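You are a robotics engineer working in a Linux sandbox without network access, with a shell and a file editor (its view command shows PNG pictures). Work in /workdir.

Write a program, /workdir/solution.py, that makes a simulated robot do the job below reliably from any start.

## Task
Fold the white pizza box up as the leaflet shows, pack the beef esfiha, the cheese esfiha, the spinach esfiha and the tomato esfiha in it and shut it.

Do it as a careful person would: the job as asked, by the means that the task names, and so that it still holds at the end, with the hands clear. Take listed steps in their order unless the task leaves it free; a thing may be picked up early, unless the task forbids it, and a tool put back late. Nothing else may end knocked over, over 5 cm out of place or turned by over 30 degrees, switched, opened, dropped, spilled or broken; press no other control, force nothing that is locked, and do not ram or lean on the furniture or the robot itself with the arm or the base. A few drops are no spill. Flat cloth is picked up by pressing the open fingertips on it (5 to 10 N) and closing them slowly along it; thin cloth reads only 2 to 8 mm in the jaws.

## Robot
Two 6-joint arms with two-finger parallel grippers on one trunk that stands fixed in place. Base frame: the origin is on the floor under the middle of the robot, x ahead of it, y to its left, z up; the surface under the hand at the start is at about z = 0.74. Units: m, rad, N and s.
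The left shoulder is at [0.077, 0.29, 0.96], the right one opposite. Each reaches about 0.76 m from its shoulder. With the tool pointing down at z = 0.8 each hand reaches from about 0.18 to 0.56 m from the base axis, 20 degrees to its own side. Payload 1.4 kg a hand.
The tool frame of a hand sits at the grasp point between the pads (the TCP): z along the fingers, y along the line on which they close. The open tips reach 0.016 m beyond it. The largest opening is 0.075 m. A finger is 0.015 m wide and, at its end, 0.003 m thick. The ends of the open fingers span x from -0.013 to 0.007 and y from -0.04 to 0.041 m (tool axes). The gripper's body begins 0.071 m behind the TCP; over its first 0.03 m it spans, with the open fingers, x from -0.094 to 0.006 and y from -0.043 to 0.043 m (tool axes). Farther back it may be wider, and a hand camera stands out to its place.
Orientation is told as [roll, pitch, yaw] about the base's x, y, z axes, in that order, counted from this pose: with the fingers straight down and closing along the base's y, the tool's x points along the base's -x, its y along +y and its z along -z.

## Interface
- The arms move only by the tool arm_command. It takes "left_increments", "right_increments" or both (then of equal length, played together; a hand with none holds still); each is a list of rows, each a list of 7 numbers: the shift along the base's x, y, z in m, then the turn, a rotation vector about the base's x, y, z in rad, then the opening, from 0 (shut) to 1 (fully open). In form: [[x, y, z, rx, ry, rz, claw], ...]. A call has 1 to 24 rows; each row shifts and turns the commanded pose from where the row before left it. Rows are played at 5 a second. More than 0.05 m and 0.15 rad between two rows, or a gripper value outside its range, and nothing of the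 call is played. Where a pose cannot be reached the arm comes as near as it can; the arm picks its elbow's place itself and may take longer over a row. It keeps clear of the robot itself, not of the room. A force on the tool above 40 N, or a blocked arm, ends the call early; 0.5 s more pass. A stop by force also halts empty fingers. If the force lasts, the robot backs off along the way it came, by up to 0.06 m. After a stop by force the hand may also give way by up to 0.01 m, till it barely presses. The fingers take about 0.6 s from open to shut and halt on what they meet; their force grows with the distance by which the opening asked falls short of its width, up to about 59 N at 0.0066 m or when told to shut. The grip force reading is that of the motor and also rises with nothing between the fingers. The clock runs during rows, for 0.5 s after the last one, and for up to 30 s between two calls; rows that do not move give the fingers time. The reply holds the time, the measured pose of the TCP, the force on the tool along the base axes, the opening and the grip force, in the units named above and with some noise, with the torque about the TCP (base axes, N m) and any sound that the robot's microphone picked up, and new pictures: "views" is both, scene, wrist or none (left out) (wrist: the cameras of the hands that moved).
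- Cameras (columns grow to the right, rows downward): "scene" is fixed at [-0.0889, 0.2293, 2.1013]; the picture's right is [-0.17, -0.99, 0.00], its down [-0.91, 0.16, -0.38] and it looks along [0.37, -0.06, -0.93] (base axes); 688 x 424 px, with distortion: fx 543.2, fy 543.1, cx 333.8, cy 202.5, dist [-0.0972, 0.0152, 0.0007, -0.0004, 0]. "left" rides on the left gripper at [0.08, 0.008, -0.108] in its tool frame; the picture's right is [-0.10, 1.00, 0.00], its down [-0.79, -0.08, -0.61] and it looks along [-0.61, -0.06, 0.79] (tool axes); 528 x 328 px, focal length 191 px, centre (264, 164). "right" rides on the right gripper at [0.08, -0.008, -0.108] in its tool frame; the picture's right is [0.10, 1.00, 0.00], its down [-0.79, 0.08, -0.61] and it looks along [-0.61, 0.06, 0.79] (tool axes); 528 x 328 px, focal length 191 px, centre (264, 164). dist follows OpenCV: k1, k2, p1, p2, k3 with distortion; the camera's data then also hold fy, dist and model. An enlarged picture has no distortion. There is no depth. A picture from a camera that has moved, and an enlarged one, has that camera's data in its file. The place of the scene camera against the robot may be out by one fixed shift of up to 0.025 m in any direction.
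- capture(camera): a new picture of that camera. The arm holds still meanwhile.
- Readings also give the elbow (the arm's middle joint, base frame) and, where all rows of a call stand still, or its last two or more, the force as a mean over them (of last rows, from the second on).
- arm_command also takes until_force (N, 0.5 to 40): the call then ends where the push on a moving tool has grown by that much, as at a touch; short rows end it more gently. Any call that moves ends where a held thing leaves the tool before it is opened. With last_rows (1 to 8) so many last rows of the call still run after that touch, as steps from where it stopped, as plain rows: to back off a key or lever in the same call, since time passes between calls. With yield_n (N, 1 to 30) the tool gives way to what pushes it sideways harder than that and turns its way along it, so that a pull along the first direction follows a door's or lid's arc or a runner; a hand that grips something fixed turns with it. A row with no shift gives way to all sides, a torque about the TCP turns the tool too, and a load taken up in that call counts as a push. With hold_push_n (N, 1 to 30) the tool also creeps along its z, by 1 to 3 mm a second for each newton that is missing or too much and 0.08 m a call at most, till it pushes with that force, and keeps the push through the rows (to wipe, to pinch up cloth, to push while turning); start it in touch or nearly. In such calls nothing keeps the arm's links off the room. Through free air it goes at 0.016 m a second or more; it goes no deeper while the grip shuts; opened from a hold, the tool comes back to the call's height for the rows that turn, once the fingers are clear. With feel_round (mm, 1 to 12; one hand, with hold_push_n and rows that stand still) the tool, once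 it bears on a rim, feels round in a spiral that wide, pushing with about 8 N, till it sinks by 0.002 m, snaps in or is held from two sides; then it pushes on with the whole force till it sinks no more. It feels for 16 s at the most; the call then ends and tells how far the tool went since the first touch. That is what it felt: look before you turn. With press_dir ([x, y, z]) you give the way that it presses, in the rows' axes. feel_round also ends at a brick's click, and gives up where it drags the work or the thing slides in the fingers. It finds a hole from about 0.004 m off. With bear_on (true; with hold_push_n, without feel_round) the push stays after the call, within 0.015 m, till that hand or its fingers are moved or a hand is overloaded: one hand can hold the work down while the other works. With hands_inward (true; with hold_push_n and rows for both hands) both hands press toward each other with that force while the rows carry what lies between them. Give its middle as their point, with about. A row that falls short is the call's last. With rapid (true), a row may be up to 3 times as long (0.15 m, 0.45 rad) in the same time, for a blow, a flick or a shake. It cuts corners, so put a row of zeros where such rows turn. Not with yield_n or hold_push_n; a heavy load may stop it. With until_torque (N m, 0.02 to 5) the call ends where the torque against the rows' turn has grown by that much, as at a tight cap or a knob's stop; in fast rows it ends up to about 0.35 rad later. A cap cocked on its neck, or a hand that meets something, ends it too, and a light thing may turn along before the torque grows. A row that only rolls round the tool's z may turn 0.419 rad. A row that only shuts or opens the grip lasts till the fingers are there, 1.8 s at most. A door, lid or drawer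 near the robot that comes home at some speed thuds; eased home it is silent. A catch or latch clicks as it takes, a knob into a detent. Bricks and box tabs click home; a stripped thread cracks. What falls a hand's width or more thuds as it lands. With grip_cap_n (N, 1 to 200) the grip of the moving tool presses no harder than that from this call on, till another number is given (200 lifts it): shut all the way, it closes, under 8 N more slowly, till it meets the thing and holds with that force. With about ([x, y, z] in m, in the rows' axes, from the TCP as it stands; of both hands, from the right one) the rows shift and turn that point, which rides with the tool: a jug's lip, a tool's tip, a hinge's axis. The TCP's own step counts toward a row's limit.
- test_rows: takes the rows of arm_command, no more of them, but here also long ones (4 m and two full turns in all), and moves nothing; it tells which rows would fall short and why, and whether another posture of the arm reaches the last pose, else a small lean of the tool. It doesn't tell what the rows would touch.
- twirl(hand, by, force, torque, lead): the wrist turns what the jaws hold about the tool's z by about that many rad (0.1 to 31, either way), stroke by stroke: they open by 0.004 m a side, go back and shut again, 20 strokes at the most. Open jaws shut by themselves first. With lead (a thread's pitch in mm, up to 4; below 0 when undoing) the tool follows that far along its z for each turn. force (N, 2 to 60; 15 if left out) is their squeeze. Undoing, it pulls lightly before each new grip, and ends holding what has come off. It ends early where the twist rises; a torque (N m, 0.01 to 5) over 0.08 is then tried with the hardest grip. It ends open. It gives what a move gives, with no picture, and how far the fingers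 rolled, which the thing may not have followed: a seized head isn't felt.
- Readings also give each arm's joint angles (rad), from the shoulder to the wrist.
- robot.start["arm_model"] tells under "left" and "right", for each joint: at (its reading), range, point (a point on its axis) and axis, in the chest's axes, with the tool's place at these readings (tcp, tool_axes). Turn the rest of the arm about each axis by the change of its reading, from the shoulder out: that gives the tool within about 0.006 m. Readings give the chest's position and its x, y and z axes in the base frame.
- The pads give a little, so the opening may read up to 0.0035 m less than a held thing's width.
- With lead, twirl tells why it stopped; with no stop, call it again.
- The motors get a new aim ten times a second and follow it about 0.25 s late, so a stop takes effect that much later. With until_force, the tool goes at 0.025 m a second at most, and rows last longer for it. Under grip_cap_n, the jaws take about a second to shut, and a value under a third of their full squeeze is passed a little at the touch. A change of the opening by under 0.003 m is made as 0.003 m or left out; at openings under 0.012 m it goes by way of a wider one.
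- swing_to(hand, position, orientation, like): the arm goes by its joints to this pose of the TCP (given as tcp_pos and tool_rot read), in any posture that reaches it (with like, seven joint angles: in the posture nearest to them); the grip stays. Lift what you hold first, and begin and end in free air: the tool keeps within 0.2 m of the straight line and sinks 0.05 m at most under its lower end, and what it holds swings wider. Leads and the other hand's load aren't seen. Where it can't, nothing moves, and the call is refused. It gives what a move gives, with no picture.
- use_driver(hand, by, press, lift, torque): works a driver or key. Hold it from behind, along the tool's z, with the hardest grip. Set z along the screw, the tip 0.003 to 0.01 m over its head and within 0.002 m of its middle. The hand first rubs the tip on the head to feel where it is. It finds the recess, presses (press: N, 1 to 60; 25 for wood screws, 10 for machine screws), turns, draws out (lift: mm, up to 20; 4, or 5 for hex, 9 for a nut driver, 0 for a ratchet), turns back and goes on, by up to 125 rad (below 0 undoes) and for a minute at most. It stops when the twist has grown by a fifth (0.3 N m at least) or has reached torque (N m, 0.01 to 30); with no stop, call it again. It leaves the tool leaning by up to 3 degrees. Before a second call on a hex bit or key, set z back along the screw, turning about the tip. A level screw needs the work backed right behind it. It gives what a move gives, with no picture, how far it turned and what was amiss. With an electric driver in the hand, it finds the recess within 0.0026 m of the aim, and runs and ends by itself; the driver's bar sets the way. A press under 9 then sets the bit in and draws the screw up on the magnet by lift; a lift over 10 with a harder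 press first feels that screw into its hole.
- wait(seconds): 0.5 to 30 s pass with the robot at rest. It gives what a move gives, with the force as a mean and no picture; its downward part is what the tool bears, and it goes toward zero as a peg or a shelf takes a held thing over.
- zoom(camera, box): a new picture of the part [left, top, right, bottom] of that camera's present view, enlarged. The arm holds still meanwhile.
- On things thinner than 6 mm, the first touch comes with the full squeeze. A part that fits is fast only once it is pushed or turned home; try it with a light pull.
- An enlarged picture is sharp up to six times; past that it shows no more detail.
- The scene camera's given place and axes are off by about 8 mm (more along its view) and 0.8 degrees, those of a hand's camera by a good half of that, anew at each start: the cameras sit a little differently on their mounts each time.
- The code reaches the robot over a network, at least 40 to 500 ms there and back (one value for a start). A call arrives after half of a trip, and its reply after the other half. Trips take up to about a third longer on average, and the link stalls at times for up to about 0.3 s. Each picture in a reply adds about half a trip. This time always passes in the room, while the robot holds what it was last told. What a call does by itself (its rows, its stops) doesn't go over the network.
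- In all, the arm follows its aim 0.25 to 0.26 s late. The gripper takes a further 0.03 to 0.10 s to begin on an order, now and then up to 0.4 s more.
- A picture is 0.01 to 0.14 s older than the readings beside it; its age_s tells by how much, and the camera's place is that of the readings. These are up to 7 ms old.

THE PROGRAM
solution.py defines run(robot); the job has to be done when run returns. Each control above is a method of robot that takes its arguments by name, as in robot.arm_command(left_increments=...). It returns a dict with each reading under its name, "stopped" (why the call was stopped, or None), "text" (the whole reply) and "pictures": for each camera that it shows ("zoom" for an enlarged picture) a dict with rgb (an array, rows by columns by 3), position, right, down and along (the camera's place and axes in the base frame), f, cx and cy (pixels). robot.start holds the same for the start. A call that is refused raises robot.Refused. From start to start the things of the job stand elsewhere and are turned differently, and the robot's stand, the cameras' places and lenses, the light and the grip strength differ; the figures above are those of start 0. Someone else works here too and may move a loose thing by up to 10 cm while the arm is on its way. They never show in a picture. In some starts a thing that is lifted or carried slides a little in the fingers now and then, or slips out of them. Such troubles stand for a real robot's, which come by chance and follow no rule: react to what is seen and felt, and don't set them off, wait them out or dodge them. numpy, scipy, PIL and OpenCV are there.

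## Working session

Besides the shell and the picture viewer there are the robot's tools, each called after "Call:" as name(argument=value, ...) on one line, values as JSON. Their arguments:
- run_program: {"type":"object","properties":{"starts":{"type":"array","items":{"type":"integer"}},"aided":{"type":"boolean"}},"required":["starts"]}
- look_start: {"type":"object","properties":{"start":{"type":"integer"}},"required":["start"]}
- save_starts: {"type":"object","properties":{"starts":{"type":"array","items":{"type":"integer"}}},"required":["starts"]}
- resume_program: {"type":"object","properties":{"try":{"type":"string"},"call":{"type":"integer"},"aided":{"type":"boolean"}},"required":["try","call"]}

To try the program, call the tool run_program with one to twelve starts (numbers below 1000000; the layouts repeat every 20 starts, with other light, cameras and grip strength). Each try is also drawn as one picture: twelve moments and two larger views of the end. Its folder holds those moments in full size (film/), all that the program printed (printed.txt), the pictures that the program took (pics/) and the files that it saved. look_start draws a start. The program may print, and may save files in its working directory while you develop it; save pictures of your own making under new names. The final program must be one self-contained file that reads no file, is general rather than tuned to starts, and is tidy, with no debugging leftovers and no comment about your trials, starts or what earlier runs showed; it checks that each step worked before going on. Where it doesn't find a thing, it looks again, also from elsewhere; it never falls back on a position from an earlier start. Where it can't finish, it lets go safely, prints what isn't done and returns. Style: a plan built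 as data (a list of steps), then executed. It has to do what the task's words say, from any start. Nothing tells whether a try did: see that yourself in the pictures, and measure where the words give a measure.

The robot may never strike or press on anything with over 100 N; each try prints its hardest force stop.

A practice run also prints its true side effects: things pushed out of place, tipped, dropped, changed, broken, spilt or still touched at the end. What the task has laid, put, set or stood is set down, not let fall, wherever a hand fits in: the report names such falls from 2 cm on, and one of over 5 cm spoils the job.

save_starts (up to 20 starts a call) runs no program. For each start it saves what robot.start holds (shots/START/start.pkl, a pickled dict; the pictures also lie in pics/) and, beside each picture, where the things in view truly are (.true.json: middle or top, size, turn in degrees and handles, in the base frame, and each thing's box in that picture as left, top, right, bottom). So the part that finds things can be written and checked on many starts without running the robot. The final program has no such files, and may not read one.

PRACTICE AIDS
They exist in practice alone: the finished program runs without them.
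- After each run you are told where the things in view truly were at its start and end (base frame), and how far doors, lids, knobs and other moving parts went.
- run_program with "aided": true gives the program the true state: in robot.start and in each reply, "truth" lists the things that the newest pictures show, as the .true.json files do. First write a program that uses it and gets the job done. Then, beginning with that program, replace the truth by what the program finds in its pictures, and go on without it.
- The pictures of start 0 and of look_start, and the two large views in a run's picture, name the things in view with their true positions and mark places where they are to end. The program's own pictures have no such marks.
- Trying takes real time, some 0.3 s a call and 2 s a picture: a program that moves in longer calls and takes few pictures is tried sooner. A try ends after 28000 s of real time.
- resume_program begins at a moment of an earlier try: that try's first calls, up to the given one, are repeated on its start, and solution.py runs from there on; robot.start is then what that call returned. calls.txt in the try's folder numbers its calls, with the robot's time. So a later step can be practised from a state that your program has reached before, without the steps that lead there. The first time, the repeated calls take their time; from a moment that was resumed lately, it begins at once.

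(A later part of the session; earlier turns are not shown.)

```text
truly, parts that move: white pizza box right side turns from 90 (shut) to 0 (open) degrees: 0 at the start, 0 to 146.7 on the way, 89.6 at the end; white pizza box right front ear turns from 90 (shut) to 0 (open) degrees: -0 at the start, -27.9 to 156.3 on the way, 89.6 at the end; white pizza box front wall turns from 90 (shut) to 0 (open) degrees: -0 at the start, -2.1 to 90.6 on the way, 89.5 at the end; white pizza box right back ear turns from 90 (shut) to 0 (open) degrees: 0 at the start, -27.9 to 159.4 on the way, 89.5 at the end; white pizza box wall top turns from 90 (shut) to 0 (open) degrees: -0 at the start, -0.3 to 97.2 on the way, 80.1 at the end; white pizza box back wall turns from 90 (shut) to 0 (open) degrees: -0 at the start, -0.8 to 90.5 on the way, 88 at the end; white pizza box inner wall turns from 90 (shut) to 0 (open) degrees: 0 at the start, 0 to 109.2 on the way, 98.9 at the end; white pizza box left side turns from 90 (shut) to 0 (open) degrees: 0 at the start, 0 to 145.6 on the way, 89.5 at the end
While trying to fold in the far wing: the edge slipped off the finger.
TIME 1837 cpu 181 sim 1674 {'arm_command': 1367, 'wait': 166, 'capture': 82, 'zoom': 12}

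start 364: the program ran to its end; ended at 1465 s after 799 calls; force stops 0; side effects: none; picture: runs/095_start364/film.png
truly, at the start (base frame, m): white pizza box middle [0.304, 0.214, 0.741], turned -24.0 degrees; beef esfiha middle [0.242, -0.148, 0.752], turned -86.0 degrees; white pizza box inside top [0.305, 0.216, 0.743], turned -24.0 degrees; cheese esfiha middle [0.305, -0.087, 0.752], turned -16.0 degrees; spinach esfiha middle [0.377, -0.138, 0.752], turned 54.0 degrees; tomato esfiha middle [0.441, -0.077, 0.752], turned 124.0 degrees; white pizza box right side middle [0.41, 0.167, 0.741], turned to 0.0 degrees (shut 90.0, open 0.0); white pizza box front wall middle [0.255, 0.104, 0.741], turned to -0.0 degrees (shut 90.0, open 0.0); white pizza box right front ear middle [0.359, 0.055, 0.741], turned to -0.0 degrees (shut 90.0, open 0.0); white pizza box back wall middle [0.353, 0.325, 0.741], turned to -0.0 degrees (shut 90.0, open 0.0); white pizza box right back ear middle [0.458, 0.277, 0.741], turned to 0.0 degrees (shut 90.0, open 0.0); esfiha tray middle [0.341, -0.113, 0.744], turned -86.0 degrees; white pizza box wall top middle [0.244, 0.079, 0.741], turned to -0.0 degrees (shut 90.0, open 0.0); white pizza box left side middle [0.198, 0.261, 0.741], turned to 0.0 degrees (shut 90.0, open 0.0); white pizza box inner wall middle [0.233, 0.054, 0.741], turned to 0.0 degrees (shut 90.0, open 0.0); white pizza box left back ear middle [0.248, 0.371, 0.741], turned to 0.0 degrees (shut 90.0, open 0.0)
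truly, at the end (base frame, m): white pizza box middle [0.357, 0.089, 0.741], turned -1.0 degrees; white pizza box left back ear middle [0.294, 0.184, 0.766], turned to 89.6 degrees (shut 90.0, open 0.0); white pizza box back wall middle [0.359, 0.187, 0.766], turned to 88.3 degrees (shut 90.0, open 0.0); white pizza box left lid wing middle [0.27, 0.095, 0.767], turned to 89.7 degrees (shut 90.0, open 0.0); white pizza box lid middle [0.357, 0.096, 0.786], turned to 93.8 degrees (shut 90.0, open 0.0); white pizza box left side middle [0.265, 0.092, 0.766], turned to 89.5 degrees (shut 90.0, open 0.0); white pizza box wall top middle [0.354, -0.004, 0.79], turned to 81.5 degrees (shut 90.0, open 0.0); white pizza box left front ear middle [0.292, -0.002, 0.766], turned to 89.6 degrees (shut 90.0, open 0.0); white pizza box right side middle [0.448, 0.087, 0.766], turned to 89.5 degrees (shut 90.0, open 0.0); white pizza box inner wall middle [0.354, 0.0, 0.767], turned to 97.5 degrees (shut 90.0, open 0.0); white pizza box front wall middle [0.354, -0.007, 0.766], turned to 89.5 degrees (shut 90.0, open 0.0); esfiha tray middle [0.341, -0.113, 0.744], turned -85.0 degrees
truly, parts that move: white pizza box right side turns from 90 (shut) to 0 (open) degrees: 0 at the start, 0 to 148.1 on the way, 89.5 at the end; white pizza box front wall turns from 90 (shut) to 0 (open) degrees: -0 at the start, -1 to 90.6 on the way, 89.5 at the end; white pizza box right front ear turns from 90 (shut) to 0 (open) degrees: -0 at the start, -33.5 to 155.8 on the way, 89.6 at the end; white pizza box back wall turns from 90 (shut) to 0 (open) degrees: -0 at the start, -1.1 to 90.5 on the way, 88.3 at the end; white pizza box right back ear turns from 90 (shut) to 0 (open) degrees: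 0 at the start, -33.5 to 161 on the way, 89.6 at the end; white pizza box wall top turns from 90 (shut) to 0 (open) degrees: -0 at the start, -0.3 to 97.5 on the way, 81.5 at the end; white pizza box left side turns from 90 (shut) to 0 (open) degrees: 0 at the start, 0 to 146.7 on the way, 89.5 at the end; white pizza box inner wall turns from 90 (shut) to 0 (open) degrees: 0 at the start, 0 to 99.4 on the way, 97.5 at the end
While trying to raise the near side wall: the edge slipped off the finger.
While trying to raise the near side wall: the edge slipped off the finger.
While trying to raise the near side wall: the edge slipped off the finger.
TIME 1789 cpu 179 sim 1465 {'arm_command': 1338, 'wait': 149, 'capture': 65, 'zoom': 11}

start 327: the program ran to its end; ended at 1136 s after 650 calls; force stops 0; side effects: none; picture: runs/095_start327/film.png
truly, at the start (base frame, m): white pizza box middle [0.377, 0.209, 0.741], turned -1.0 degrees; beef esfiha middle [0.501, -0.133, 0.752], turned 68.0 degrees; white pizza box inside top [0.377, 0.211, 0.743], turned -1.0 degrees; cheese esfiha middle [0.417, -0.159, 0.752], turned 138.0 degrees; spinach esfiha middle [0.376, -0.081, 0.752], turned -152.0 degrees; tomato esfiha middle [0.291, -0.107, 0.752], turned -82.0 degrees; white pizza box front wall middle [0.375, 0.088, 0.741], turned to -0.0 degrees (shut 90.0, open 0.0); esfiha tray middle [0.396, -0.12, 0.744], turned 68.0 degrees; white pizza box wall top middle [0.374, 0.061, 0.741], turned to -0.0 degrees (shut 90.0, open 0.0); white pizza box left side middle [0.261, 0.211, 0.741], turned to 0.0 degrees (shut 90.0, open 0.0); white pizza box left front ear middle [0.259, 0.089, 0.741], turned to -0.0 degrees (shut 90.0, open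 0.0); white pizza box inner wall middle [0.374, 0.034, 0.741], turned to 0.0 degrees (shut 90.0, open 0.0); white pizza box right side middle [0.493, 0.207, 0.741], turned to 0.0 degrees (shut 90.0, open 0.0); white pizza box right front ear middle [0.49, 0.085, 0.741], turned to -0.0 degrees (shut 90.0, open 0.0); white pizza box back wall middle [0.379, 0.33, 0.741], turned to -0.0 degrees (shut 90.0, open 0.0); white pizza box left back ear middle [0.264, 0.332, 0.741], turned to 0.0 degrees (shut 90.0, open 0.0)
truly, at the end (base frame, m): white pizza box middle [0.38, 0.129, 0.741], turned -6.0 degrees; white pizza box inside top [0.38, 0.131, 0.743], turned -6.0 degrees; white pizza box left back ear middle [0.324, 0.228, 0.766], turned to 89.4 degrees (shut 90.0, open 0.0); white pizza box back wall middle [0.389, 0.226, 0.766], turned to 88.0 degrees (shut 90.0, open 0.0); white pizza box left lid wing middle [0.293, 0.142, 0.767], turned to 88.6 degrees (shut 90.0, open 0.0); white pizza box left side middle [0.288, 0.138, 0.766], turned to 89.5 degrees (shut 90.0, open 0.0); white pizza box lid middle [0.38, 0.136, 0.786], turned to 94.0 degrees (shut 90.0, open 0.0); white pizza box right back ear middle [0.453, 0.215, 0.766], turned to 90.3 degrees (shut 90.0, open 0.0); white pizza box wall top middle [0.37, 0.036, 0.79], turned to 79.2 degrees (shut 90.0, open 0.0); white pizza box right lid wing middle [0.466, 0.125, 0.767], turned to 92.6 degrees (shut 90.0, open 0.0); white pizza box right side middle [0.471, 0.12, 0.766], turned to 89.6 degrees (shut 90.0, open 0.0); white pizza box inner wall middle [0.371, 0.04, 0.767], turned to 99.8 degrees (shut 90.0, open 0.0); white pizza box front wall middle [0.37, 0.033, 0.766], turned to 89.5 degrees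 (shut 90.0, open 0.0); white pizza box right front ear middle [0.433, 0.03, 0.766], turned to 89.6 degrees (shut 90.0, open 0.0); esfiha tray middle [0.396, -0.12, 0.744], turned 68.0 degrees
truly, parts that move: white pizza box front wall turns from 90 (shut) to 0 (open) degrees: -0 at the start, -1.7 to 90.7 on the way, 89.5 at the end; white pizza box wall top turns from 90 (shut) to 0 (open) degrees: -0 at the start, -0.2 to 97.2 on the way, 79.2 at the end; white pizza box left side turns from 90 (shut) to 0 (open) degrees: 0 at the start, 0 to 147.2 on the way, 89.5 at the end; white pizza box left front ear turns from 90 (shut) to 0 (open) degrees: -0 at the start, -30 to 160.5 on the way, 89.6 at the end; white pizza box inner wall turns from 90 (shut) to 0 (open) degrees: 0 at the start, 0 to 109 on the way, 99.8 at the end; white pizza box right side turns from 90 (shut) to 0 (open) degrees: 0 at the start, 0 to 146.5 on the way, 89.6 at the end; white pizza box right front ear turns from 90 (shut) to 0 (open) degrees: -0 at the start, -27.9 to 154 on the way, 89.6 at the end; white pizza box back wall turns from 90 (shut) to 0 (open) degrees: -0 at the start, -1.4 to 90.5 on the way, 88 at the end
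TIME 1344 cpu 110 sim 1136 {'arm_command': 1028, 'wait': 119, 'capture': 48, 'zoom': 9}

start 347: the program ran to its end; ended at 1207 s after 671 calls; force stops 0; side effects: none; picture: runs/095_start347/film.png
truly, at the start (base frame, m): white pizza box middle [0.377, 0.209, 0.741], turned -1.0 degrees; beef esfiha middle [0.501, -0.133, 0.752], turned 68.0 degrees; white pizza box inside top [0.377, 0.211, 0.743], turned -1.0 degrees; cheese esfiha middle [0.417, -0.159, 0.752], turned 138.0 degrees; spinach esfiha middle [0.376, -0.081, 0.752], turned -152.0 degrees; tomato esfiha middle [0.291, -0.107, 0.752], turned -82.0 degrees; esfiha tray middle [0.396, -0.12, 0.744], turned 68.0 degrees; white pizza box front wall middle [0.375, 0.088, 0.741], turned to -0.0 degrees (shut 90.0, open 0.0); white pizza box left side middle [0.261, 0.211, 0.741], turned to 0.0 degrees (shut 90.0, open 0.0); white pizza box wall top middle [0.374, 0.061, 0.741], turned to -0.0 degrees (shut 90.0, open 0.0); white pizza box left front ear middle [0.259, 0.089, 0.741], turned to -0.0 degrees (shut 90.0, open 0.0); white pizza box right side middle [0.493, 0.207, 0.741], turned to 0.0 degrees (shut 90.0, open 0.0); white pizza box inner wall middle [0.374, 0.034, 0.741], turned to 0.0 degrees (shut 90.0, open 0.0); white pizza box back wall middle [0.379, 0.33, 0.741], turned to -0.0 degrees (shut 90.0, open 0.0); white pizza box right front ear middle [0.49, 0.085, 0.741], turned to -0.0 degrees (shut 90.0, open 0.0); white pizza box left back ear middle [0.264, 0.332, 0.741], turned to 0.0 degrees (shut 90.0, open 0.0)
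truly, at the end (base frame, m): white pizza box middle [0.379, 0.128, 0.741], turned -6.0 degrees; white pizza box inside top [0.379, 0.13, 0.743], turned -6.0 degrees; white pizza box back wall middle [0.389, 0.225, 0.766], turned to 89.1 degrees (shut 90.0, open 0.0); white pizza box left lid wing middle [0.292, 0.141, 0.767], turned to 90.2 degrees (shut 90.0, open 0.0); white pizza box left side middle [0.287, 0.138, 0.766], turned to 89.5 degrees (shut 90.0, open 0.0); white pizza box lid middle [0.379, 0.134, 0.786], turned to 92.9 degrees (shut 90.0, open 0.0); white pizza box right back ear middle [0.453, 0.213, 0.766], turned to 91.8 degrees (shut 90.0, open 0.0); white pizza box wall top middle [0.369, 0.035, 0.79], turned to 80.3 degrees (shut 90.0, open 0.0); white pizza box right lid wing middle [0.465, 0.122, 0.767], turned to 92.0 degrees (shut 90.0, open 0.0); white pizza box right side middle [0.47, 0.118, 0.766], turned to 89.5 degrees (shut 90.0, open 0.0); white pizza box lid flap middle [0.369, 0.043, 0.764], turned to 87.2 degrees (shut 90.0, open 0.0); white pizza box inner wall middle [0.369, 0.039, 0.767], turned to 98.8 degrees (shut 90.0, open 0.0); white pizza box front wall middle [0.368, 0.032, 0.766], turned to 89.5 degrees (shut 90.0, open 0.0); white pizza box right front ear middle [0.431, 0.029, 0.766], turned to 89.6 degrees (shut 90.0, open 0.0); esfiha tray middle [0.396, -0.12, 0.744], turned 68.0 degrees
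truly, parts that move: white pizza box front wall turns from 90 (shut) to 0 (open) degrees: -0 at the start, -2.2 to 90.6 on the way, 89.5 at the end; white pizza box left side turns from 90 (shut) to 0 (open) degrees: 0 at the start, 0 to 147 on the way, 89.5 at the end; white pizza box wall top turns from 90 (shut) to 0 (open) degrees: -0 at the start, -0.4 to 97.4 on the way, 80.3 at the end; white pizza box left front ear turns from 90 (shut) to 0 (open) degrees: -0 at the start, -28.8 to 159.6 on the way, 89.6 at the end; white pizza box right side turns from 90 (shut) to 0 (open) degrees: 0 at the start, 0 to 145.6 on the way, 89.5 at the end; white pizza box inner wall turns from 90 (shut) to 0 (open) degrees: 0 at the start, 0 to 106.4 on the way, 98.8 at the end; white pizza box back wall turns from 90 (shut) to 0 (open) degrees: -0 at the start, -2 to 90.5 on the way, 89.1 at the end; white pizza box right front ear turns from 90 (shut) to 0 (open) degrees: -0 at the start, -26.2 to 155.1 on the way, 89.6 at the end
While trying to fold in the near wing: the edge slipped off the finger.
TIME 1494 cpu 120 sim 1207 {'arm_command': 1143, 'wait': 134, 'capture': 57, 'zoom': 10}

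start 367: the program ran to its end; ended at 1174 s after 645 calls; force stops 0; side effects: none; picture: runs/095_start367/film.png
truly, at the start (base frame, m): white pizza box middle [0.377, 0.209, 0.741], turned -1.0 degrees; beef esfiha middle [0.501, -0.133, 0.752], turned 68.0 degrees; white pizza box inside top [0.377, 0.211, 0.743], turned -1.0 degrees; cheese esfiha middle [0.417, -0.159, 0.752], turned 138.0 degrees; spinach esfiha middle [0.376, -0.081, 0.752], turned -152.0 degrees; tomato esfiha middle [0.291, -0.107, 0.752], turned -82.0 degrees; white pizza box left side middle [0.261, 0.211, 0.741], turned to 0.0 degrees (shut 90.0, open 0.0); white pizza box front wall middle [0.375, 0.088, 0.741], turned to -0.0 degrees (shut 90.0, open 0.0); white pizza box back wall middle [0.379, 0.33, 0.741], turned to -0.0 degrees (shut 90.0, open 0.0); white pizza box left front ear middle [0.259, 0.089, 0.741], turned to -0.0 degrees (shut 90.0, open 0.0); white pizza box wall top middle [0.374, 0.061, 0.741], turned to -0.0 degrees (shut 90.0, open 0.0); white pizza box right side middle [0.493, 0.207, 0.741], turned to 0.0 degrees (shut 90.0, open 0.0); white pizza box left back ear middle [0.264, 0.332, 0.741], turned to 0.0 degrees (shut 90.0, open 0.0); white pizza box inner wall middle [0.374, 0.034, 0.741], turned to 0.0 degrees (shut 90.0, open 0.0); white pizza box right front ear middle [0.49, 0.085, 0.741], turned to -0.0 degrees (shut 90.0, open 0.0); white pizza box right back ear middle [0.495, 0.327, 0.741], turned to 0.0 degrees (shut 90.0, open 0.0)
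truly, at the end (base frame, m): white pizza box middle [0.361, 0.125, 0.741], turned -8.0 degrees; white pizza box inside top [0.361, 0.126, 0.743], turned -8.0 degrees; white pizza box left back ear middle [0.311, 0.227, 0.766], turned to 89.5 degrees (shut 90.0, open 0.0); white pizza box back wall middle [0.375, 0.221, 0.766], turned to 88.2 degrees (shut 90.0, open 0.0); white pizza box left lid wing middle [0.277, 0.141, 0.767], turned to 93.4 degrees (shut 90.0, open 0.0); white pizza box left side middle [0.27, 0.138, 0.766], turned to 89.5 degrees (shut 90.0, open 0.0); white pizza box lid middle [0.362, 0.131, 0.786], turned to 93.8 degrees (shut 90.0, open 0.0); white pizza box right back ear middle [0.439, 0.207, 0.766], turned to 90.0 degrees (shut 90.0, open 0.0); white pizza box wall top middle [0.347, 0.032, 0.79], turned to 79.7 degrees (shut 90.0, open 0.0); white pizza box right lid wing middle [0.447, 0.116, 0.767], turned to 92.6 degrees (shut 90.0, open 0.0); white pizza box right side middle [0.452, 0.111, 0.766], turned to 89.5 degrees (shut 90.0, open 0.0); white pizza box lid flap middle [0.349, 0.04, 0.763], turned to 86.1 degrees (shut 90.0, open 0.0); white pizza box inner wall middle [0.348, 0.036, 0.767], turned to 99.3 degrees (shut 90.0, open 0.0); white pizza box front wall middle [0.347, 0.029, 0.766], turned to 89.5 degrees (shut 90.0, open 0.0); white pizza box right front ear middle [0.409, 0.023, 0.766], turned to 89.6 degrees (shut 90.0, open 0.0); esfiha tray middle [0.396, -0.12, 0.744], turned 68.0 degrees
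truly, parts that move: white pizza box left side turns from 90 (shut) to 0 (open) degrees: 0 at the start, 0 to 146.5 on the way, 89.5 at the end; white pizza box front wall turns from 90 (shut) to 0 (open) degrees: -0 at the start, -1.9 to 90.6 on the way, 89.5 at the end; white pizza box back wall turns from 90 (shut) to 0 (open) degrees: -0 at the start, -2 to 90.5 on the way, 88.2 at the end; white pizza box left front ear turns from 90 (shut) to 0 (open) degrees: -0 at the start, -27.9 to 160.6 on the way, 89.6 at the end; white pizza box wall top turns from 90 (shut) to 0 (open) degrees: -0 at the start, -0.3 to 97.3 on the way, 79.7 at the end; white pizza box right side turns from 90 (shut) to 0 (open) degrees: 0 at the start, 0 to 147.4 on the way, 89.5 at the end; white pizza box left back ear turns from 90 (shut) to 0 (open) degrees: 0 at the start, -27.9 to 162.6 on the way, 89.5 at the end; white pizza box inner wall turns from 90 (shut) to 0 (open) degrees: 0 at the start, 0 to 110.3 on the way, 99.3 at the end
TIME 1382 cpu 115 sim 1173 {'arm_command': 1046, 'wait': 123, 'capture': 53, 'zoom': 10}

start 387: the program ran to its end; ended at 1516 s after 765 calls; force stops 1, the hardest at 40 N; side effects: none; picture: runs/095_start387/film.png
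truly, at the start (base frame, m): white pizza box middle [0.377, 0.209, 0.741], turned -1.0 degrees; beef esfiha middle [0.501, -0.133, 0.752], turned 68.0 degrees; white pizza box inside top [0.377, 0.211, 0.743], turned -1.0 degrees; cheese esfiha middle [0.417, -0.159, 0.752], turned 138.0 degrees; spinach esfiha middle [0.376, -0.081, 0.752], turned -152.0 degrees; tomato esfiha middle [0.291, -0.107, 0.752], turned -82.0 degrees; white pizza box left side middle [0.261, 0.211, 0.741], turned to 0.0 degrees (shut 90.0, open 0.0); white pizza box front wall middle [0.375, 0.088, 0.741], turned to -0.0 degrees (shut 90.0, open 0.0); white pizza box wall top middle [0.374, 0.061, 0.741], turned to -0.0 degrees (shut 90.0, open 0.0); white pizza box left front ear middle [0.259, 0.089, 0.741], turned to -0.0 degrees (shut 90.0, open 0.0); white pizza box back wall middle [0.379, 0.33, 0.741], turned to -0.0 degrees (shut 90.0, open 0.0); white pizza box right side middle [0.493, 0.207, 0.741], turned to 0.0 degrees (shut 90.0, open 0.0); white pizza box inner wall middle [0.374, 0.034, 0.741], turned to 0.0 degrees (shut 90.0, open 0.0); white pizza box left back ear middle [0.264, 0.332, 0.741], turned to 0.0 degrees (shut 90.0, open 0.0); white pizza box right front ear middle [0.49, 0.085, 0.741], turned to -0.0 degrees (shut 90.0, open 0.0); white pizza box right back ear middle [0.495, 0.327, 0.741], turned to 0.0 degrees (shut 90.0, open 0.0)
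truly, at the end (base frame, m): white pizza box middle [0.334, 0.121, 0.741], turned -10.0 degrees; white pizza box inside top [0.334, 0.123, 0.743], turned -10.0 degrees; white pizza box left lid wing middle [0.248, 0.139, 0.767], turned to 88.4 degrees (shut 90.0, open 0.0); white pizza box left side middle [0.243, 0.136, 0.766], turned to 89.5 degrees (shut 90.0, open 0.0); white pizza box lid middle [0.335, 0.127, 0.786], turned to 93.2 degrees (shut 90.0, open 0.0); white pizza box back wall middle [0.35, 0.217, 0.766], turned to 88.8 degrees (shut 90.0, open 0.0); white pizza box right back ear middle [0.413, 0.202, 0.766], turned to 91.1 degrees (shut 90.0, open 0.0); white pizza box wall top middle [0.318, 0.029, 0.79], turned to 79.3 degrees (shut 90.0, open 0.0); white pizza box inner wall middle [0.319, 0.033, 0.767], turned to 99.7 degrees (shut 90.0, open 0.0); white pizza box front wall middle [0.318, 0.026, 0.766], turned to 89.5 degrees (shut 90.0, open 0.0); white pizza box right side middle [0.424, 0.106, 0.766], turned to 89.5 degrees (shut 90.0, open 0.0); white pizza box right front ear middle [0.38, 0.019, 0.766], turned to 89.6 degrees (shut 90.0, open 0.0); esfiha tray middle [0.396, -0.12, 0.744], turned 68.0 degrees
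truly, parts that move: white pizza box left side turns from 90 (shut) to 0 (open) degrees: 0 at the start, 0 to 147.3 on the way, 89.5 at the end; white pizza box front wall turns from 90 (shut) to 0 (open) degrees: -0 at the start, -2.5 to 90.8 on the way, 89.5 at the end; white pizza box wall top turns from 90 (shut) to 0 (open) degrees: -0 at the start, -0.4 to 97.5 on the way, 79.3 at the end; white pizza box left front ear turns from 90 (shut) to 0 (open) degrees: -0 at the start, -30.2 to 159.4 on the way, 89.6 at the end; white pizza box back wall turns from 90 (shut) to 0 (open) degrees: -0 at the start, -1.9 to 90.5 on the way, 88.8 at the end; white pizza box right side turns from 90 (shut) to 0 (open) degrees: 0 at the start, 0 to 144.8 on the way, 89.5 at the end; white pizza box inner wall turns from 90 (shut) to 0 (open) degrees: 0 at the start, 0 to 110.4 on the way, 99.7 at the end; white pizza box left back ear turns from 90 (shut) to 0 (open) degrees: 0 at the start, -30.1 to 163.1 on the way, 90.6 at the end
While trying to fold in the near wing: the edge slipped off the finger.
While trying to fold in the near wing: the edge slipped off the finger.
While trying to fold in the near wing: the edge slipped off the finger.
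While trying to fold in the near wing: stopped in row 1 (left hand): the force on the tool passed its limit at 40 N (the readings are from after the stop); the commanded pose is now the measured one.
TIME 1830 cpu 158 sim 1515 {'arm_command': 1388, 'wait': 161, 'capture': 74, 'zoom': 13}

start 363: the program ran to its end; ended at 1285 s after 647 calls; force stops 0; side effects: none; picture: runs/095_start363/film.png
truly, at the start (base frame, m): white pizza box middle [0.475, 0.131, 0.741], turned -1.0 degrees; beef esfiha middle [0.599, -0.154, 0.752], turned 107.0 degrees; white pizza box inside top [0.475, 0.133, 0.743], turned -1.0 degrees; cheese esfiha middle [0.55, -0.227, 0.752], turned 177.0 degrees; spinach esfiha middle [0.469, -0.193, 0.752], turned -113.0 degrees; tomato esfiha middle [0.42, -0.266, 0.752], turned -43.0 degrees; white pizza box left front ear middle [0.357, 0.011, 0.741], turned to -0.0 degrees (shut 90.0, open 0.0); white pizza box left side middle [0.359, 0.133, 0.741], turned to 0.0 degrees (shut 90.0, open 0.0); esfiha tray middle [0.51, -0.21, 0.744], turned 107.0 degrees; white pizza box inner wall middle [0.471, -0.044, 0.741], turned to 0.0 degrees (shut 90.0, open 0.0); white pizza box front wall middle [0.472, 0.01, 0.741], turned to -0.0 degrees (shut 90.0, open 0.0); white pizza box wall top middle [0.472, -0.017, 0.741], turned to -0.0 degrees (shut 90.0, open 0.0); white pizza box left back ear middle [0.362, 0.254, 0.741], turned to 0.0 degrees (shut 90.0, open 0.0); white pizza box back wall middle [0.478, 0.252, 0.741], turned to -0.0 degrees (shut 90.0, open 0.0); white pizza box right front ear middle [0.588, 0.006, 0.741], turned to -0.0 degrees (shut 90.0, open 0.0); white pizza box right side middle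 [0.591, 0.128, 0.741], turned to 0.0 degrees (shut 90.0, open 0.0)
truly, at the end (base frame, m): white pizza box middle [0.36, 0.091, 0.741], turned -2.0 degrees; white pizza box inside top [0.36, 0.093, 0.743], turned -2.0 degrees; white pizza box left back ear middle [0.299, 0.187, 0.766], turned to 89.6 degrees (shut 90.0, open 0.0); white pizza box back wall middle [0.363, 0.189, 0.766], turned to 87.5 degrees (shut 90.0, open 0.0); white pizza box left lid wing middle [0.274, 0.098, 0.769], turned to 91.5 degrees (shut 90.0, open 0.0); white pizza box lid middle [0.36, 0.098, 0.788], turned to 93.3 degrees (shut 90.0, open 0.0); white pizza box left side middle [0.268, 0.094, 0.766], turned to 89.5 degrees (shut 90.0, open 0.0); white pizza box right back ear middle [0.428, 0.182, 0.766], turned to 90.6 degrees (shut 90.0, open 0.0); white pizza box right lid wing middle [0.446, 0.092, 0.769], turned to 92.8 degrees (shut 90.0, open 0.0); white pizza box wall top middle [0.356, -0.002, 0.79], turned to 81.3 degrees (shut 90.0, open 0.0); white pizza box right side middle [0.451, 0.088, 0.766], turned to 89.5 degrees (shut 90.0, open 0.0); white pizza box inner wall middle [0.357, 0.001, 0.767], turned to 97.8 degrees (shut 90.0, open 0.0); white pizza box front wall middle [0.356, -0.006, 0.766], turned to 89.5 degrees (shut 90.0, open 0.0); white pizza box right front ear middle [0.419, -0.005, 0.766], turned to 89.6 degrees (shut 90.0, open 0.0); esfiha tray middle [0.51, -0.21, 0.744], turned 107.0 degrees
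truly, parts that move: white pizza box left front ear turns from 90 (shut) to 0 (open) degrees: -0 at the start, -28 to 157.7 on the way, 89.6 at the end; white pizza box left side turns from 90 (shut) to 0 (open) degrees: 0 at the start, 0 to 146.8 on the way, 89.5 at the end; white pizza box inner wall turns from 90 (shut) to 0 (open) degrees: 0 at the start, 0 to 109.1 on the way, 97.8 at the end; white pizza box front wall turns from 90 (shut) to 0 (open) degrees: -0 at the start, -0.4 to 90.6 on the way, 89.5 at the end; white pizza box wall top turns from 90 (shut) to 0 (open) degrees: -0 at the start, -0.4 to 97.3 on the way, 81.3 at the end; white pizza box left back ear turns from 90 (shut) to 0 (open) degrees: 0 at the start, -27.9 to 163 on the way, 89.6 at the end; white pizza box back wall turns from 90 (shut) to 0 (open) degrees: -0 at the start, -0.3 to 90.5 on the way, 87.5 at the end; white pizza box right front ear turns from 90 (shut) to 0 (open) degrees: -0 at the start, -27.9 to 151 on the way, 89.6 at the end
TIME 1486 cpu 126 sim 1284 {'arm_command': 1089, 'wait': 158, 'capture': 64, 'zoom': 10}

start 383: the program ran to its end; ended at 1170 s after 658 calls; force stops 0; side effects: none; picture: runs/095_start383/film.png
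truly, at the start (base frame, m): white pizza box middle [0.475, 0.131, 0.741], turned -1.0 degrees; beef esfiha middle [0.599, -0.154, 0.752], turned 107.0 degrees; white pizza box inside top [0.475, 0.133, 0.743], turned -1.0 degrees; cheese esfiha middle [0.55, -0.227, 0.752], turned 177.0 degrees; spinach esfiha middle [0.469, -0.193, 0.752], turned -113.0 degrees; tomato esfiha middle [0.42, -0.266, 0.752], turned -43.0 degrees; white pizza box left side middle [0.359, 0.133, 0.741], turned to 0.0 degrees (shut 90.0, open 0.0); white pizza box left front ear middle [0.357, 0.011, 0.741], turned to -0.0 degrees (shut 90.0, open 0.0); white pizza box left back ear middle [0.362, 0.254, 0.741], turned to 0.0 degrees (shut 90.0, open 0.0); white pizza box front wall middle [0.472, 0.01, 0.741], turned to -0.0 degrees (shut 90.0, open 0.0); white pizza box wall top middle [0.472, -0.017, 0.741], turned to -0.0 degrees (shut 90.0, open 0.0); white pizza box back wall middle [0.478, 0.252, 0.741], turned to -0.0 degrees (shut 90.0, open 0.0); white pizza box inner wall middle [0.471, -0.044, 0.741], turned to 0.0 degrees (shut 90.0, open 0.0); white pizza box left lid wing middle [0.374, 0.373, 0.741], turned to 0.0 degrees (shut 90.0, open 0.0); white pizza box right side middle [0.591, 0.128, 0.741], turned to 0.0 degrees (shut 90.0, open 0.0); white pizza box right front ear middle [0.588, 0.006, 0.741], turned to -0.0 degrees (shut 90.0, open 0.0)
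truly, at the end (base frame, m): white pizza box middle [0.359, 0.091, 0.741], turned -3.0 degrees; white pizza box inside top [0.359, 0.093, 0.743], turned -3.0 degrees; white pizza box left back ear middle [0.299, 0.187, 0.766], turned to 89.9 degrees (shut 90.0, open 0.0); white pizza box back wall middle [0.364, 0.188, 0.766], turned to 87.5 degrees (shut 90.0, open 0.0); white pizza box left lid wing middle [0.273, 0.099, 0.77], turned to 90.4 degrees (shut 90.0, open 0.0); white pizza box lid middle [0.359, 0.098, 0.789], turned to 93.1 degrees (shut 90.0, open 0.0); white pizza box left side middle [0.267, 0.096, 0.766], turned to 89.4 degrees (shut 90.0, open 0.0); white pizza box right back ear middle [0.428, 0.18, 0.766], turned to 90.3 degrees (shut 90.0, open 0.0); white pizza box right lid wing middle [0.446, 0.09, 0.77], turned to 91.0 degrees (shut 90.0, open 0.0); white pizza box wall top middle [0.354, -0.003, 0.79], turned to 79.5 degrees (shut 90.0, open 0.0); white pizza box right side middle [0.451, 0.086, 0.766], turned to 89.5 degrees (shut 90.0, open 0.0); white pizza box inner wall middle [0.355, 0.001, 0.767], turned to 99.5 degrees (shut 90.0, open 0.0); white pizza box front wall middle [0.354, -0.006, 0.766], turned to 89.5 degrees (shut 90.0, open 0.0); white pizza box right front ear middle [0.417, -0.006, 0.766], turned to 89.6 degrees (shut 90.0, open 0.0); esfiha tray middle [0.51, -0.21, 0.744], turned 107.0 degrees
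truly, parts that move: white pizza box left side turns from 90 (shut) to 0 (open) degrees: 0 at the start, 0 to 147.3 on the way, 89.4 at the end; white pizza box left front ear turns from 90 (shut) to 0 (open) degrees: -0 at the start, -30.5 to 157.7 on the way, 89.6 at the end; white pizza box left back ear turns from 90 (shut) to 0 (open) degrees: 0 at the start, -30.4 to 163.2 on the way, 89.9 at the end; white pizza box front wall turns from 90 (shut) to 0 (open) degrees: -0 at the start, -1.6 to 90.6 on the way, 89.5 at the end; white pizza box wall top turns from 90 (shut) to 0 (open) degrees: -0 at the start, -0.4 to 97.3 on the way, 79.5 at the end; white pizza box back wall turns from 90 (shut) to 0 (open) degrees: -0 at the start, -0.5 to 90.5 on the way, 87.5 at the end; white pizza box inner wall turns from 90 (shut) to 0 (open) degrees: 0 at the start, 0 to 108.9 on the way, 99.5 at the end; white pizza box left lid wing turns from 90 (shut) to 0 (open) degrees: 0 at the start, 0 to 164.1 on the way, 90.4 at the end
TIME 1480 cpu 128 sim 1170 {'arm_command': 1099, 'wait': 148, 'capture': 54, 'zoom': 10}

start 360: the program ran to its end; ended at 1385 s after 626 calls; force stops 0; side effects: none; picture: runs/095_start360/film.png
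truly, at the start (base frame, m): white pizza box middle [0.376, 0.246, 0.741], turned 3.0 degrees; beef esfiha middle [0.319, -0.226, 0.752], turned -78.0 degrees; white pizza box inside top [0.376, 0.248, 0.743], turned 3.0 degrees; cheese esfiha middle [0.374, -0.156, 0.752], turned -8.0 degrees; spinach esfiha middle [0.452, -0.197, 0.752], turned 62.0 degrees; tomato esfiha middle [0.506, -0.127, 0.752], turned 132.0 degrees; white pizza box left front ear middle [0.266, 0.119, 0.741], turned to -0.0 degrees (shut 90.0, open 0.0); esfiha tray middle [0.413, -0.177, 0.744], turned -78.0 degrees; white pizza box front wall middle [0.381, 0.126, 0.741], turned to -0.0 degrees (shut 90.0, open 0.0); white pizza box wall top middle [0.382, 0.098, 0.741], turned to -0.0 degrees (shut 90.0, open 0.0); white pizza box left side middle [0.26, 0.241, 0.741], turned to 0.0 degrees (shut 90.0, open 0.0); white pizza box inner wall middle [0.384, 0.071, 0.741], turned to 0.0 degrees (shut 90.0, open 0.0); white pizza box right front ear middle [0.497, 0.129, 0.741], turned to -0.0 degrees (shut 90.0, open 0.0); white pizza box left back ear middle [0.255, 0.361, 0.741], turned to 0.0 degrees (shut 90.0, open 0.0); white pizza box right side middle [0.491, 0.251, 0.741], turned to 0.0 degrees (shut 90.0, open 0.0); white pizza box back wall middle [0.37, 0.367, 0.741], turned to -0.0 degrees (shut 90.0, open 0.0)
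truly, at the end (base frame, m): white pizza box middle [0.375, 0.053, 0.741], turned -8.0 degrees; white pizza box left back ear middle [0.324, 0.154, 0.766], turned to 90.8 degrees (shut 90.0, open 0.0); white pizza box left lid wing middle [0.289, 0.068, 0.767], turned to 89.4 degrees (shut 90.0, open 0.0); white pizza box back wall middle [0.389, 0.149, 0.766], turned to 88.9 degrees (shut 90.0, open 0.0); white pizza box left side middle [0.284, 0.066, 0.766], turned to 89.5 degrees (shut 90.0, open 0.0); white pizza box lid middle [0.376, 0.059, 0.786], turned to 93.1 degrees (shut 90.0, open 0.0); white pizza box right back ear middle [0.452, 0.135, 0.766], turned to 91.5 degrees (shut 90.0, open 0.0); white pizza box wall top middle [0.362, -0.04, 0.79], turned to 80.5 degrees (shut 90.0, open 0.0); white pizza box right lid wing middle [0.461, 0.044, 0.767], turned to 93.2 degrees (shut 90.0, open 0.0); white pizza box inner wall middle [0.362, -0.036, 0.767], turned to 98.5 degrees (shut 90.0, open 0.0); white pizza box right side middle [0.466, 0.04, 0.766], turned to 89.5 degrees (shut 90.0, open 0.0); white pizza box front wall middle [0.361, -0.043, 0.766], turned to 89.5 degrees (shut 90.0, open 0.0); white pizza box right front ear middle [0.424, -0.049, 0.766], turned to 89.6 degrees (shut 90.0, open 0.0); esfiha tray middle [0.413, -0.177, 0.744], turned -78.0 degrees
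truly, parts that move: white pizza box left front ear turns from 90 (shut) to 0 (open) degrees: -0 at the start, -28.4 to 160.4 on the way, 89.6 at the end; white pizza box front wall turns from 90 (shut) to 0 (open) degrees: -0 at the start, -1.1 to 90.8 on the way, 89.5 at the end; white pizza box wall top turns from 90 (shut) to 0 (open) degrees: -0 at the start, -0.4 to 97.6 on the way, 80.5 at the end; white pizza box left side turns from 90 (shut) to 0 (open) degrees: 0 at the start, 0 to 146.8 on the way, 89.5 at the end; white pizza box inner wall turns from 90 (shut) to 0 (open) degrees: 0 at the start, 0 to 109.2 on the way, 98.5 at the end; white pizza box right front ear turns from 90 (shut) to 0 (open) degrees: -0 at the start, -26.9 to 156 on the way, 89.6 at the end; white pizza box left back ear turns from 90 (shut) to 0 (open) degrees: 0 at the start, -28.3 to 159.7 on the way, 90.8 at the end; white pizza box right side turns from 90 (shut) to 0 (open) degrees: 0 at the start, 0 to 145.8 on the way, 89.5 at the end
TIME 1537 cpu 113 sim 1384 {'arm_command': 1156, 'wait': 149, 'capture': 74, 'zoom': 13}

start 205: the program ran to its end; ended at 1156 s after 640 calls; force stops 0; side effects: none; picture: runs/095_start205/film.png
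truly, at the start (base frame, m): white pizza box middle [0.507, 0.164, 0.741], turned -1.0 degrees; beef esfiha middle [0.556, -0.124, 0.752], turned 78.0 degrees; white pizza box inside top [0.507, 0.166, 0.743], turned -1.0 degrees; cheese esfiha middle [0.478, -0.165, 0.752], turned 148.0 degrees; spinach esfiha middle [0.423, -0.096, 0.752], turned -142.0 degrees; tomato esfiha middle [0.345, -0.137, 0.752], turned -72.0 degrees; white pizza box left side middle [0.391, 0.166, 0.741], turned to 0.0 degrees (shut 90.0, open 0.0); white pizza box left front ear middle [0.389, 0.044, 0.741], turned to -0.0 degrees (shut 90.0, open 0.0); esfiha tray middle [0.451, -0.131, 0.744], turned 78.0 degrees; white pizza box left back ear middle [0.394, 0.286, 0.741], turned to 0.0 degrees (shut 90.0, open 0.0); white pizza box front wall middle [0.505, 0.043, 0.741], turned to -0.0 degrees (shut 90.0, open 0.0); white pizza box wall top middle [0.504, 0.016, 0.741], turned to -0.0 degrees (shut 90.0, open 0.0); white pizza box inner wall middle [0.503, -0.011, 0.741], turned to 0.0 degrees (shut 90.0, open 0.0); white pizza box back wall middle [0.509, 0.285, 0.741], turned to -0.0 degrees (shut 90.0, open 0.0); white pizza box left lid wing middle [0.406, 0.405, 0.741], turned to 0.0 degrees (shut 90.0, open 0.0); white pizza box right side middle [0.623, 0.161, 0.741], turned to 0.0 degrees (shut 90.0, open 0.0)
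truly, at the end (base frame, m): white pizza box middle [0.37, 0.101, 0.741], turned -3.0 degrees; white pizza box left back ear middle [0.311, 0.198, 0.766], turned to 89.5 degrees (shut 90.0, open 0.0); white pizza box back wall middle [0.376, 0.198, 0.766], turned to 89.0 degrees (shut 90.0, open 0.0); white pizza box left lid wing middle [0.284, 0.109, 0.767], turned to 90.0 degrees (shut 90.0, open 0.0); white pizza box left side middle [0.279, 0.106, 0.766], turned to 89.4 degrees (shut 90.0, open 0.0); white pizza box lid middle [0.371, 0.106, 0.786], turned to 93.0 degrees (shut 90.0, open 0.0); white pizza box right back ear middle [0.44, 0.19, 0.766], turned to 91.3 degrees (shut 90.0, open 0.0); white pizza box wall top middle [0.365, 0.007, 0.79], turned to 79.3 degrees (shut 90.0, open 0.0); white pizza box right lid wing middle [0.457, 0.099, 0.767], turned to 91.8 degrees (shut 90.0, open 0.0); white pizza box right side middle [0.462, 0.096, 0.766], turned to 89.5 degrees (shut 90.0, open 0.0); white pizza box lid flap middle [0.366, 0.015, 0.763], turned to 87.1 degrees (shut 90.0, open 0.0); white pizza box inner wall middle [0.366, 0.011, 0.767], turned to 99.7 degrees (shut 90.0, open 0.0); white pizza box front wall middle [0.365, 0.004, 0.766], turned to 89.5 degrees (shut 90.0, open 0.0); white pizza box right front ear middle [0.428, 0.004, 0.766], turned to 89.6 degrees (shut 90.0, open 0.0); esfiha tray middle [0.451, -0.131, 0.744], turned 78.0 degrees
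truly, parts that move: white pizza box left side turns from 90 (shut) to 0 (open) degrees: 0 at the start, 0 to 145.5 on the way, 89.4 at the end; white pizza box left front ear turns from 90 (shut) to 0 (open) degrees: -0 at the start, -26 to 159.1 on the way, 89.6 at the end; white pizza box left back ear turns from 90 (shut) to 0 (open) degrees: 0 at the start, -26 to 163.1 on the way, 89.5 at the end; white pizza box front wall turns from 90 (shut) to 0 (open) degrees: -0 at the start, -1.7 to 90.6 on the way, 89.5 at the end; white pizza box wall top turns from 90 (shut) to 0 (open) degrees: -0 at the start, -0.1 to 97.3 on the way, 79.3 at the end; white pizza box inner wall turns from 90 (shut) to 0 (open) degrees: 0 at the start, 0 to 110.9 on the way, 99.7 at the end; white pizza box back wall turns from 90 (shut) to 0 (open) degrees: -0 at the start, -1.2 to 90.5 on the way, 89 at the end; white pizza box left lid wing turns from 90 (shut) to 0 (open) degrees: 0 at the start, 0 to 162.7 on the way, 90 at the end
TIME 1357 cpu 116 sim 1156 {'arm_command': 1022, 'wait': 122, 'capture': 51, 'zoom': 9}
```

```bash
cd /workdir/runs; for s in 204 324 344 364 327 347 367 387 363 383 360 205; do echo -n "$s: "; grep "^== " 095_start$s/brief.txt | sed -E 's/== (fold in the |raise the |pack the )?//; s/ [0-9.]+ @.*//' | uniq -c | awk '$1>1{printf "%s; ", $0}' | tr -s ' '; grep -h " box " 095_start$s/brief.txt | grep -o "wing[NF]=[0-9]*([-+0-9]*)" | tr '\n' ' ' | sed 's/wing//g'; echo; done; awk '/^== raise the near side/{p=1} /^== fold/{p=0} p' 095_start364/trace.txt | grep -v "place\|locate" | cut -c1-135 | head -42
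```

```text
204:  2 far wing; 2 flap; N=89(+1) F=94(+0) 
324: F=90(-1) N=91(+1) 
344:  2 far wing; N=92(-5) F=94(-1) N=92(+7) 
364:  4 near side wall; F=91(-1) N=90(-3) N=90(+10) 
327:  2 near wing; N=11(-2) F=93(+0) N=89(+1) 
347:  3 near wing; F=92(+0) N=51(+0) N=90(+1) 
367:  2 near wing; N=76(+0) F=93(+0) N=94(-6) 
387:  5 near wing; F=95(+0) N=13(+0) N=88(+1) 
363: N=92(-4) F=93(+0) 
383: N=90(-4) F=91(+0) 
360: N=90(-2) F=94(+0) 
205: N=90(-4) F=92(+1) 
== raise the near side wall 6.9 @133 247s
133 plan (0.0, 'left', 'sideF', array([0., 0., 0.])) 
138 see (0.93, 77) [0.3 6.5 1.2]
140 pinched l [92.8 -0.6 24.6] F [ 1. -0.  0.] 2.2 sideF=90 fearF=-15 bearF=-15 [-2.2  6.8  0.7]
MOVED 141 white pizza [ 55. -35.   1.]
146 box [361. 187.  -1.] [0.6 8.  0.9] 
146 plan ('left', [1.03, 1.95], array([50.,  0.,  5., 15.]), array([-10.1,   5.1])) 
151 see (0.89, 53) [0.6 8.  0.9]
154 felt r [-10.8  -2.9   4.5] F [3. 4. 8.] [8.  6.4 1.5] sideF=87 [0.6 9.3 0.7]
157 see (0.93, 36) [0.6 9.3 0.7]
HEARD 163 left : row 1 (row 1: the arm would meet the robot's body; short by 0.004 m and 0.017 rad)
HEARD 164 left : row 1 (row 1: the arm would meet the robot's body; short by 0.004 m and 0.017 rad)
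164 felt l [-154.6   54.2    1.6] F [-1.  1.  1.] [20.   6.7  1. ]  [0.9 9.3 0.7]
165 in l [-73.3  44.3   9.1] F [-2.  0.  2.]   [1.  9.2 0.7]
166 prise l [-71.5  43.3  12.1] F [ 1.  1. -2.] [67.7 -6.7  9.6]  [1.  9.2 0.7]
167 BACK OFF the edge slipped off the finger
176 box [363. 186.  -1.] [0.2 6.5 0.6] 
180 box [362. 187.  -1.] [-0.7  7.3  1. ] 
== raise the near side wall 1.0 @180 349s
180 plan ('left', [1.16, 1.96], array([25.,  0.,  5., 15.]), array([ 10.5, -27.7])) 
185 see (0.92, 59) [-0.7  7.3  1. ]
189 felt r [  5.3 -34.5   4.1] F [4. 4. 9.] [12.   8.5  0. ]  [0.2 9.4 0.9]
192 see (0.93, 59) [0.2 9.2 0.9]
HEARD 198 left : row 1 (row 1: the arm would meet the robot's body; short by 0.004 m and 0.017 rad)
198 felt l [-156.    30.2    2.4] F [-2. -0.  1.] [16.   6.5  1.9]  [0.6 9.6 0.8]
199 in l [-80.   17.8  10.1] F [-1. -0. -1.]   [1.  9.5 0.9]
200 prise l [-77.1  16.6  12.1] F [ 1. -0. -0.] [62.1 -8.4  9.6]  [1.  9.5 0.9]
201 BACK OFF the edge slipped off the finger
210 box [364. 185.  -1.] [0.4 6.2 0.2] 
215 box [364. 185.  -1.] [1.1 5.7 0.5] 
== raise the near side wall 1.0 @215 433s
215 plan ('left', [1.19, 1.9], array([25.,  0.,  5., 15.]), array([ -4.5, -27.7])) 
219 see (0.91, 52) [1.1 5.7 0.5]
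223 felt r [ -8.8 -33.6   3.9] F [-2. -3.  9.] [12.   8.2 -0.3]  [0.8 7.1 0.4]
226 see (0.91, 55) [0.7 7.1 0.4]
HEARD 232 left : row 1 (row 1: the arm would meet the robot's body; short by 0.004 m and 0.017 rad)
HEARD 233 left : row 1 (row 1: the arm would meet the robot's body; short by 0.004 m and 0.017 rad)
233 felt l [-155.5   30.4    1.5] F [-1.  1.  1.] [20.   6.5  0.9]  [1.1 7.4 0.4]
234 in l [-73.6  16.4  11.4] F [-0.  0. -4.]   [1.2 7.3 0.4]
235 prise l [-72.5  15.2  12.9] F [ 3. -0. -3.] [66.7 -9.8 10.3]  [1.4 7.3 0.4]
236 BACK OFF the edge slipped off the finger
245 box [364. 183.  -1.] [0.3 5.1 0.2] 
```

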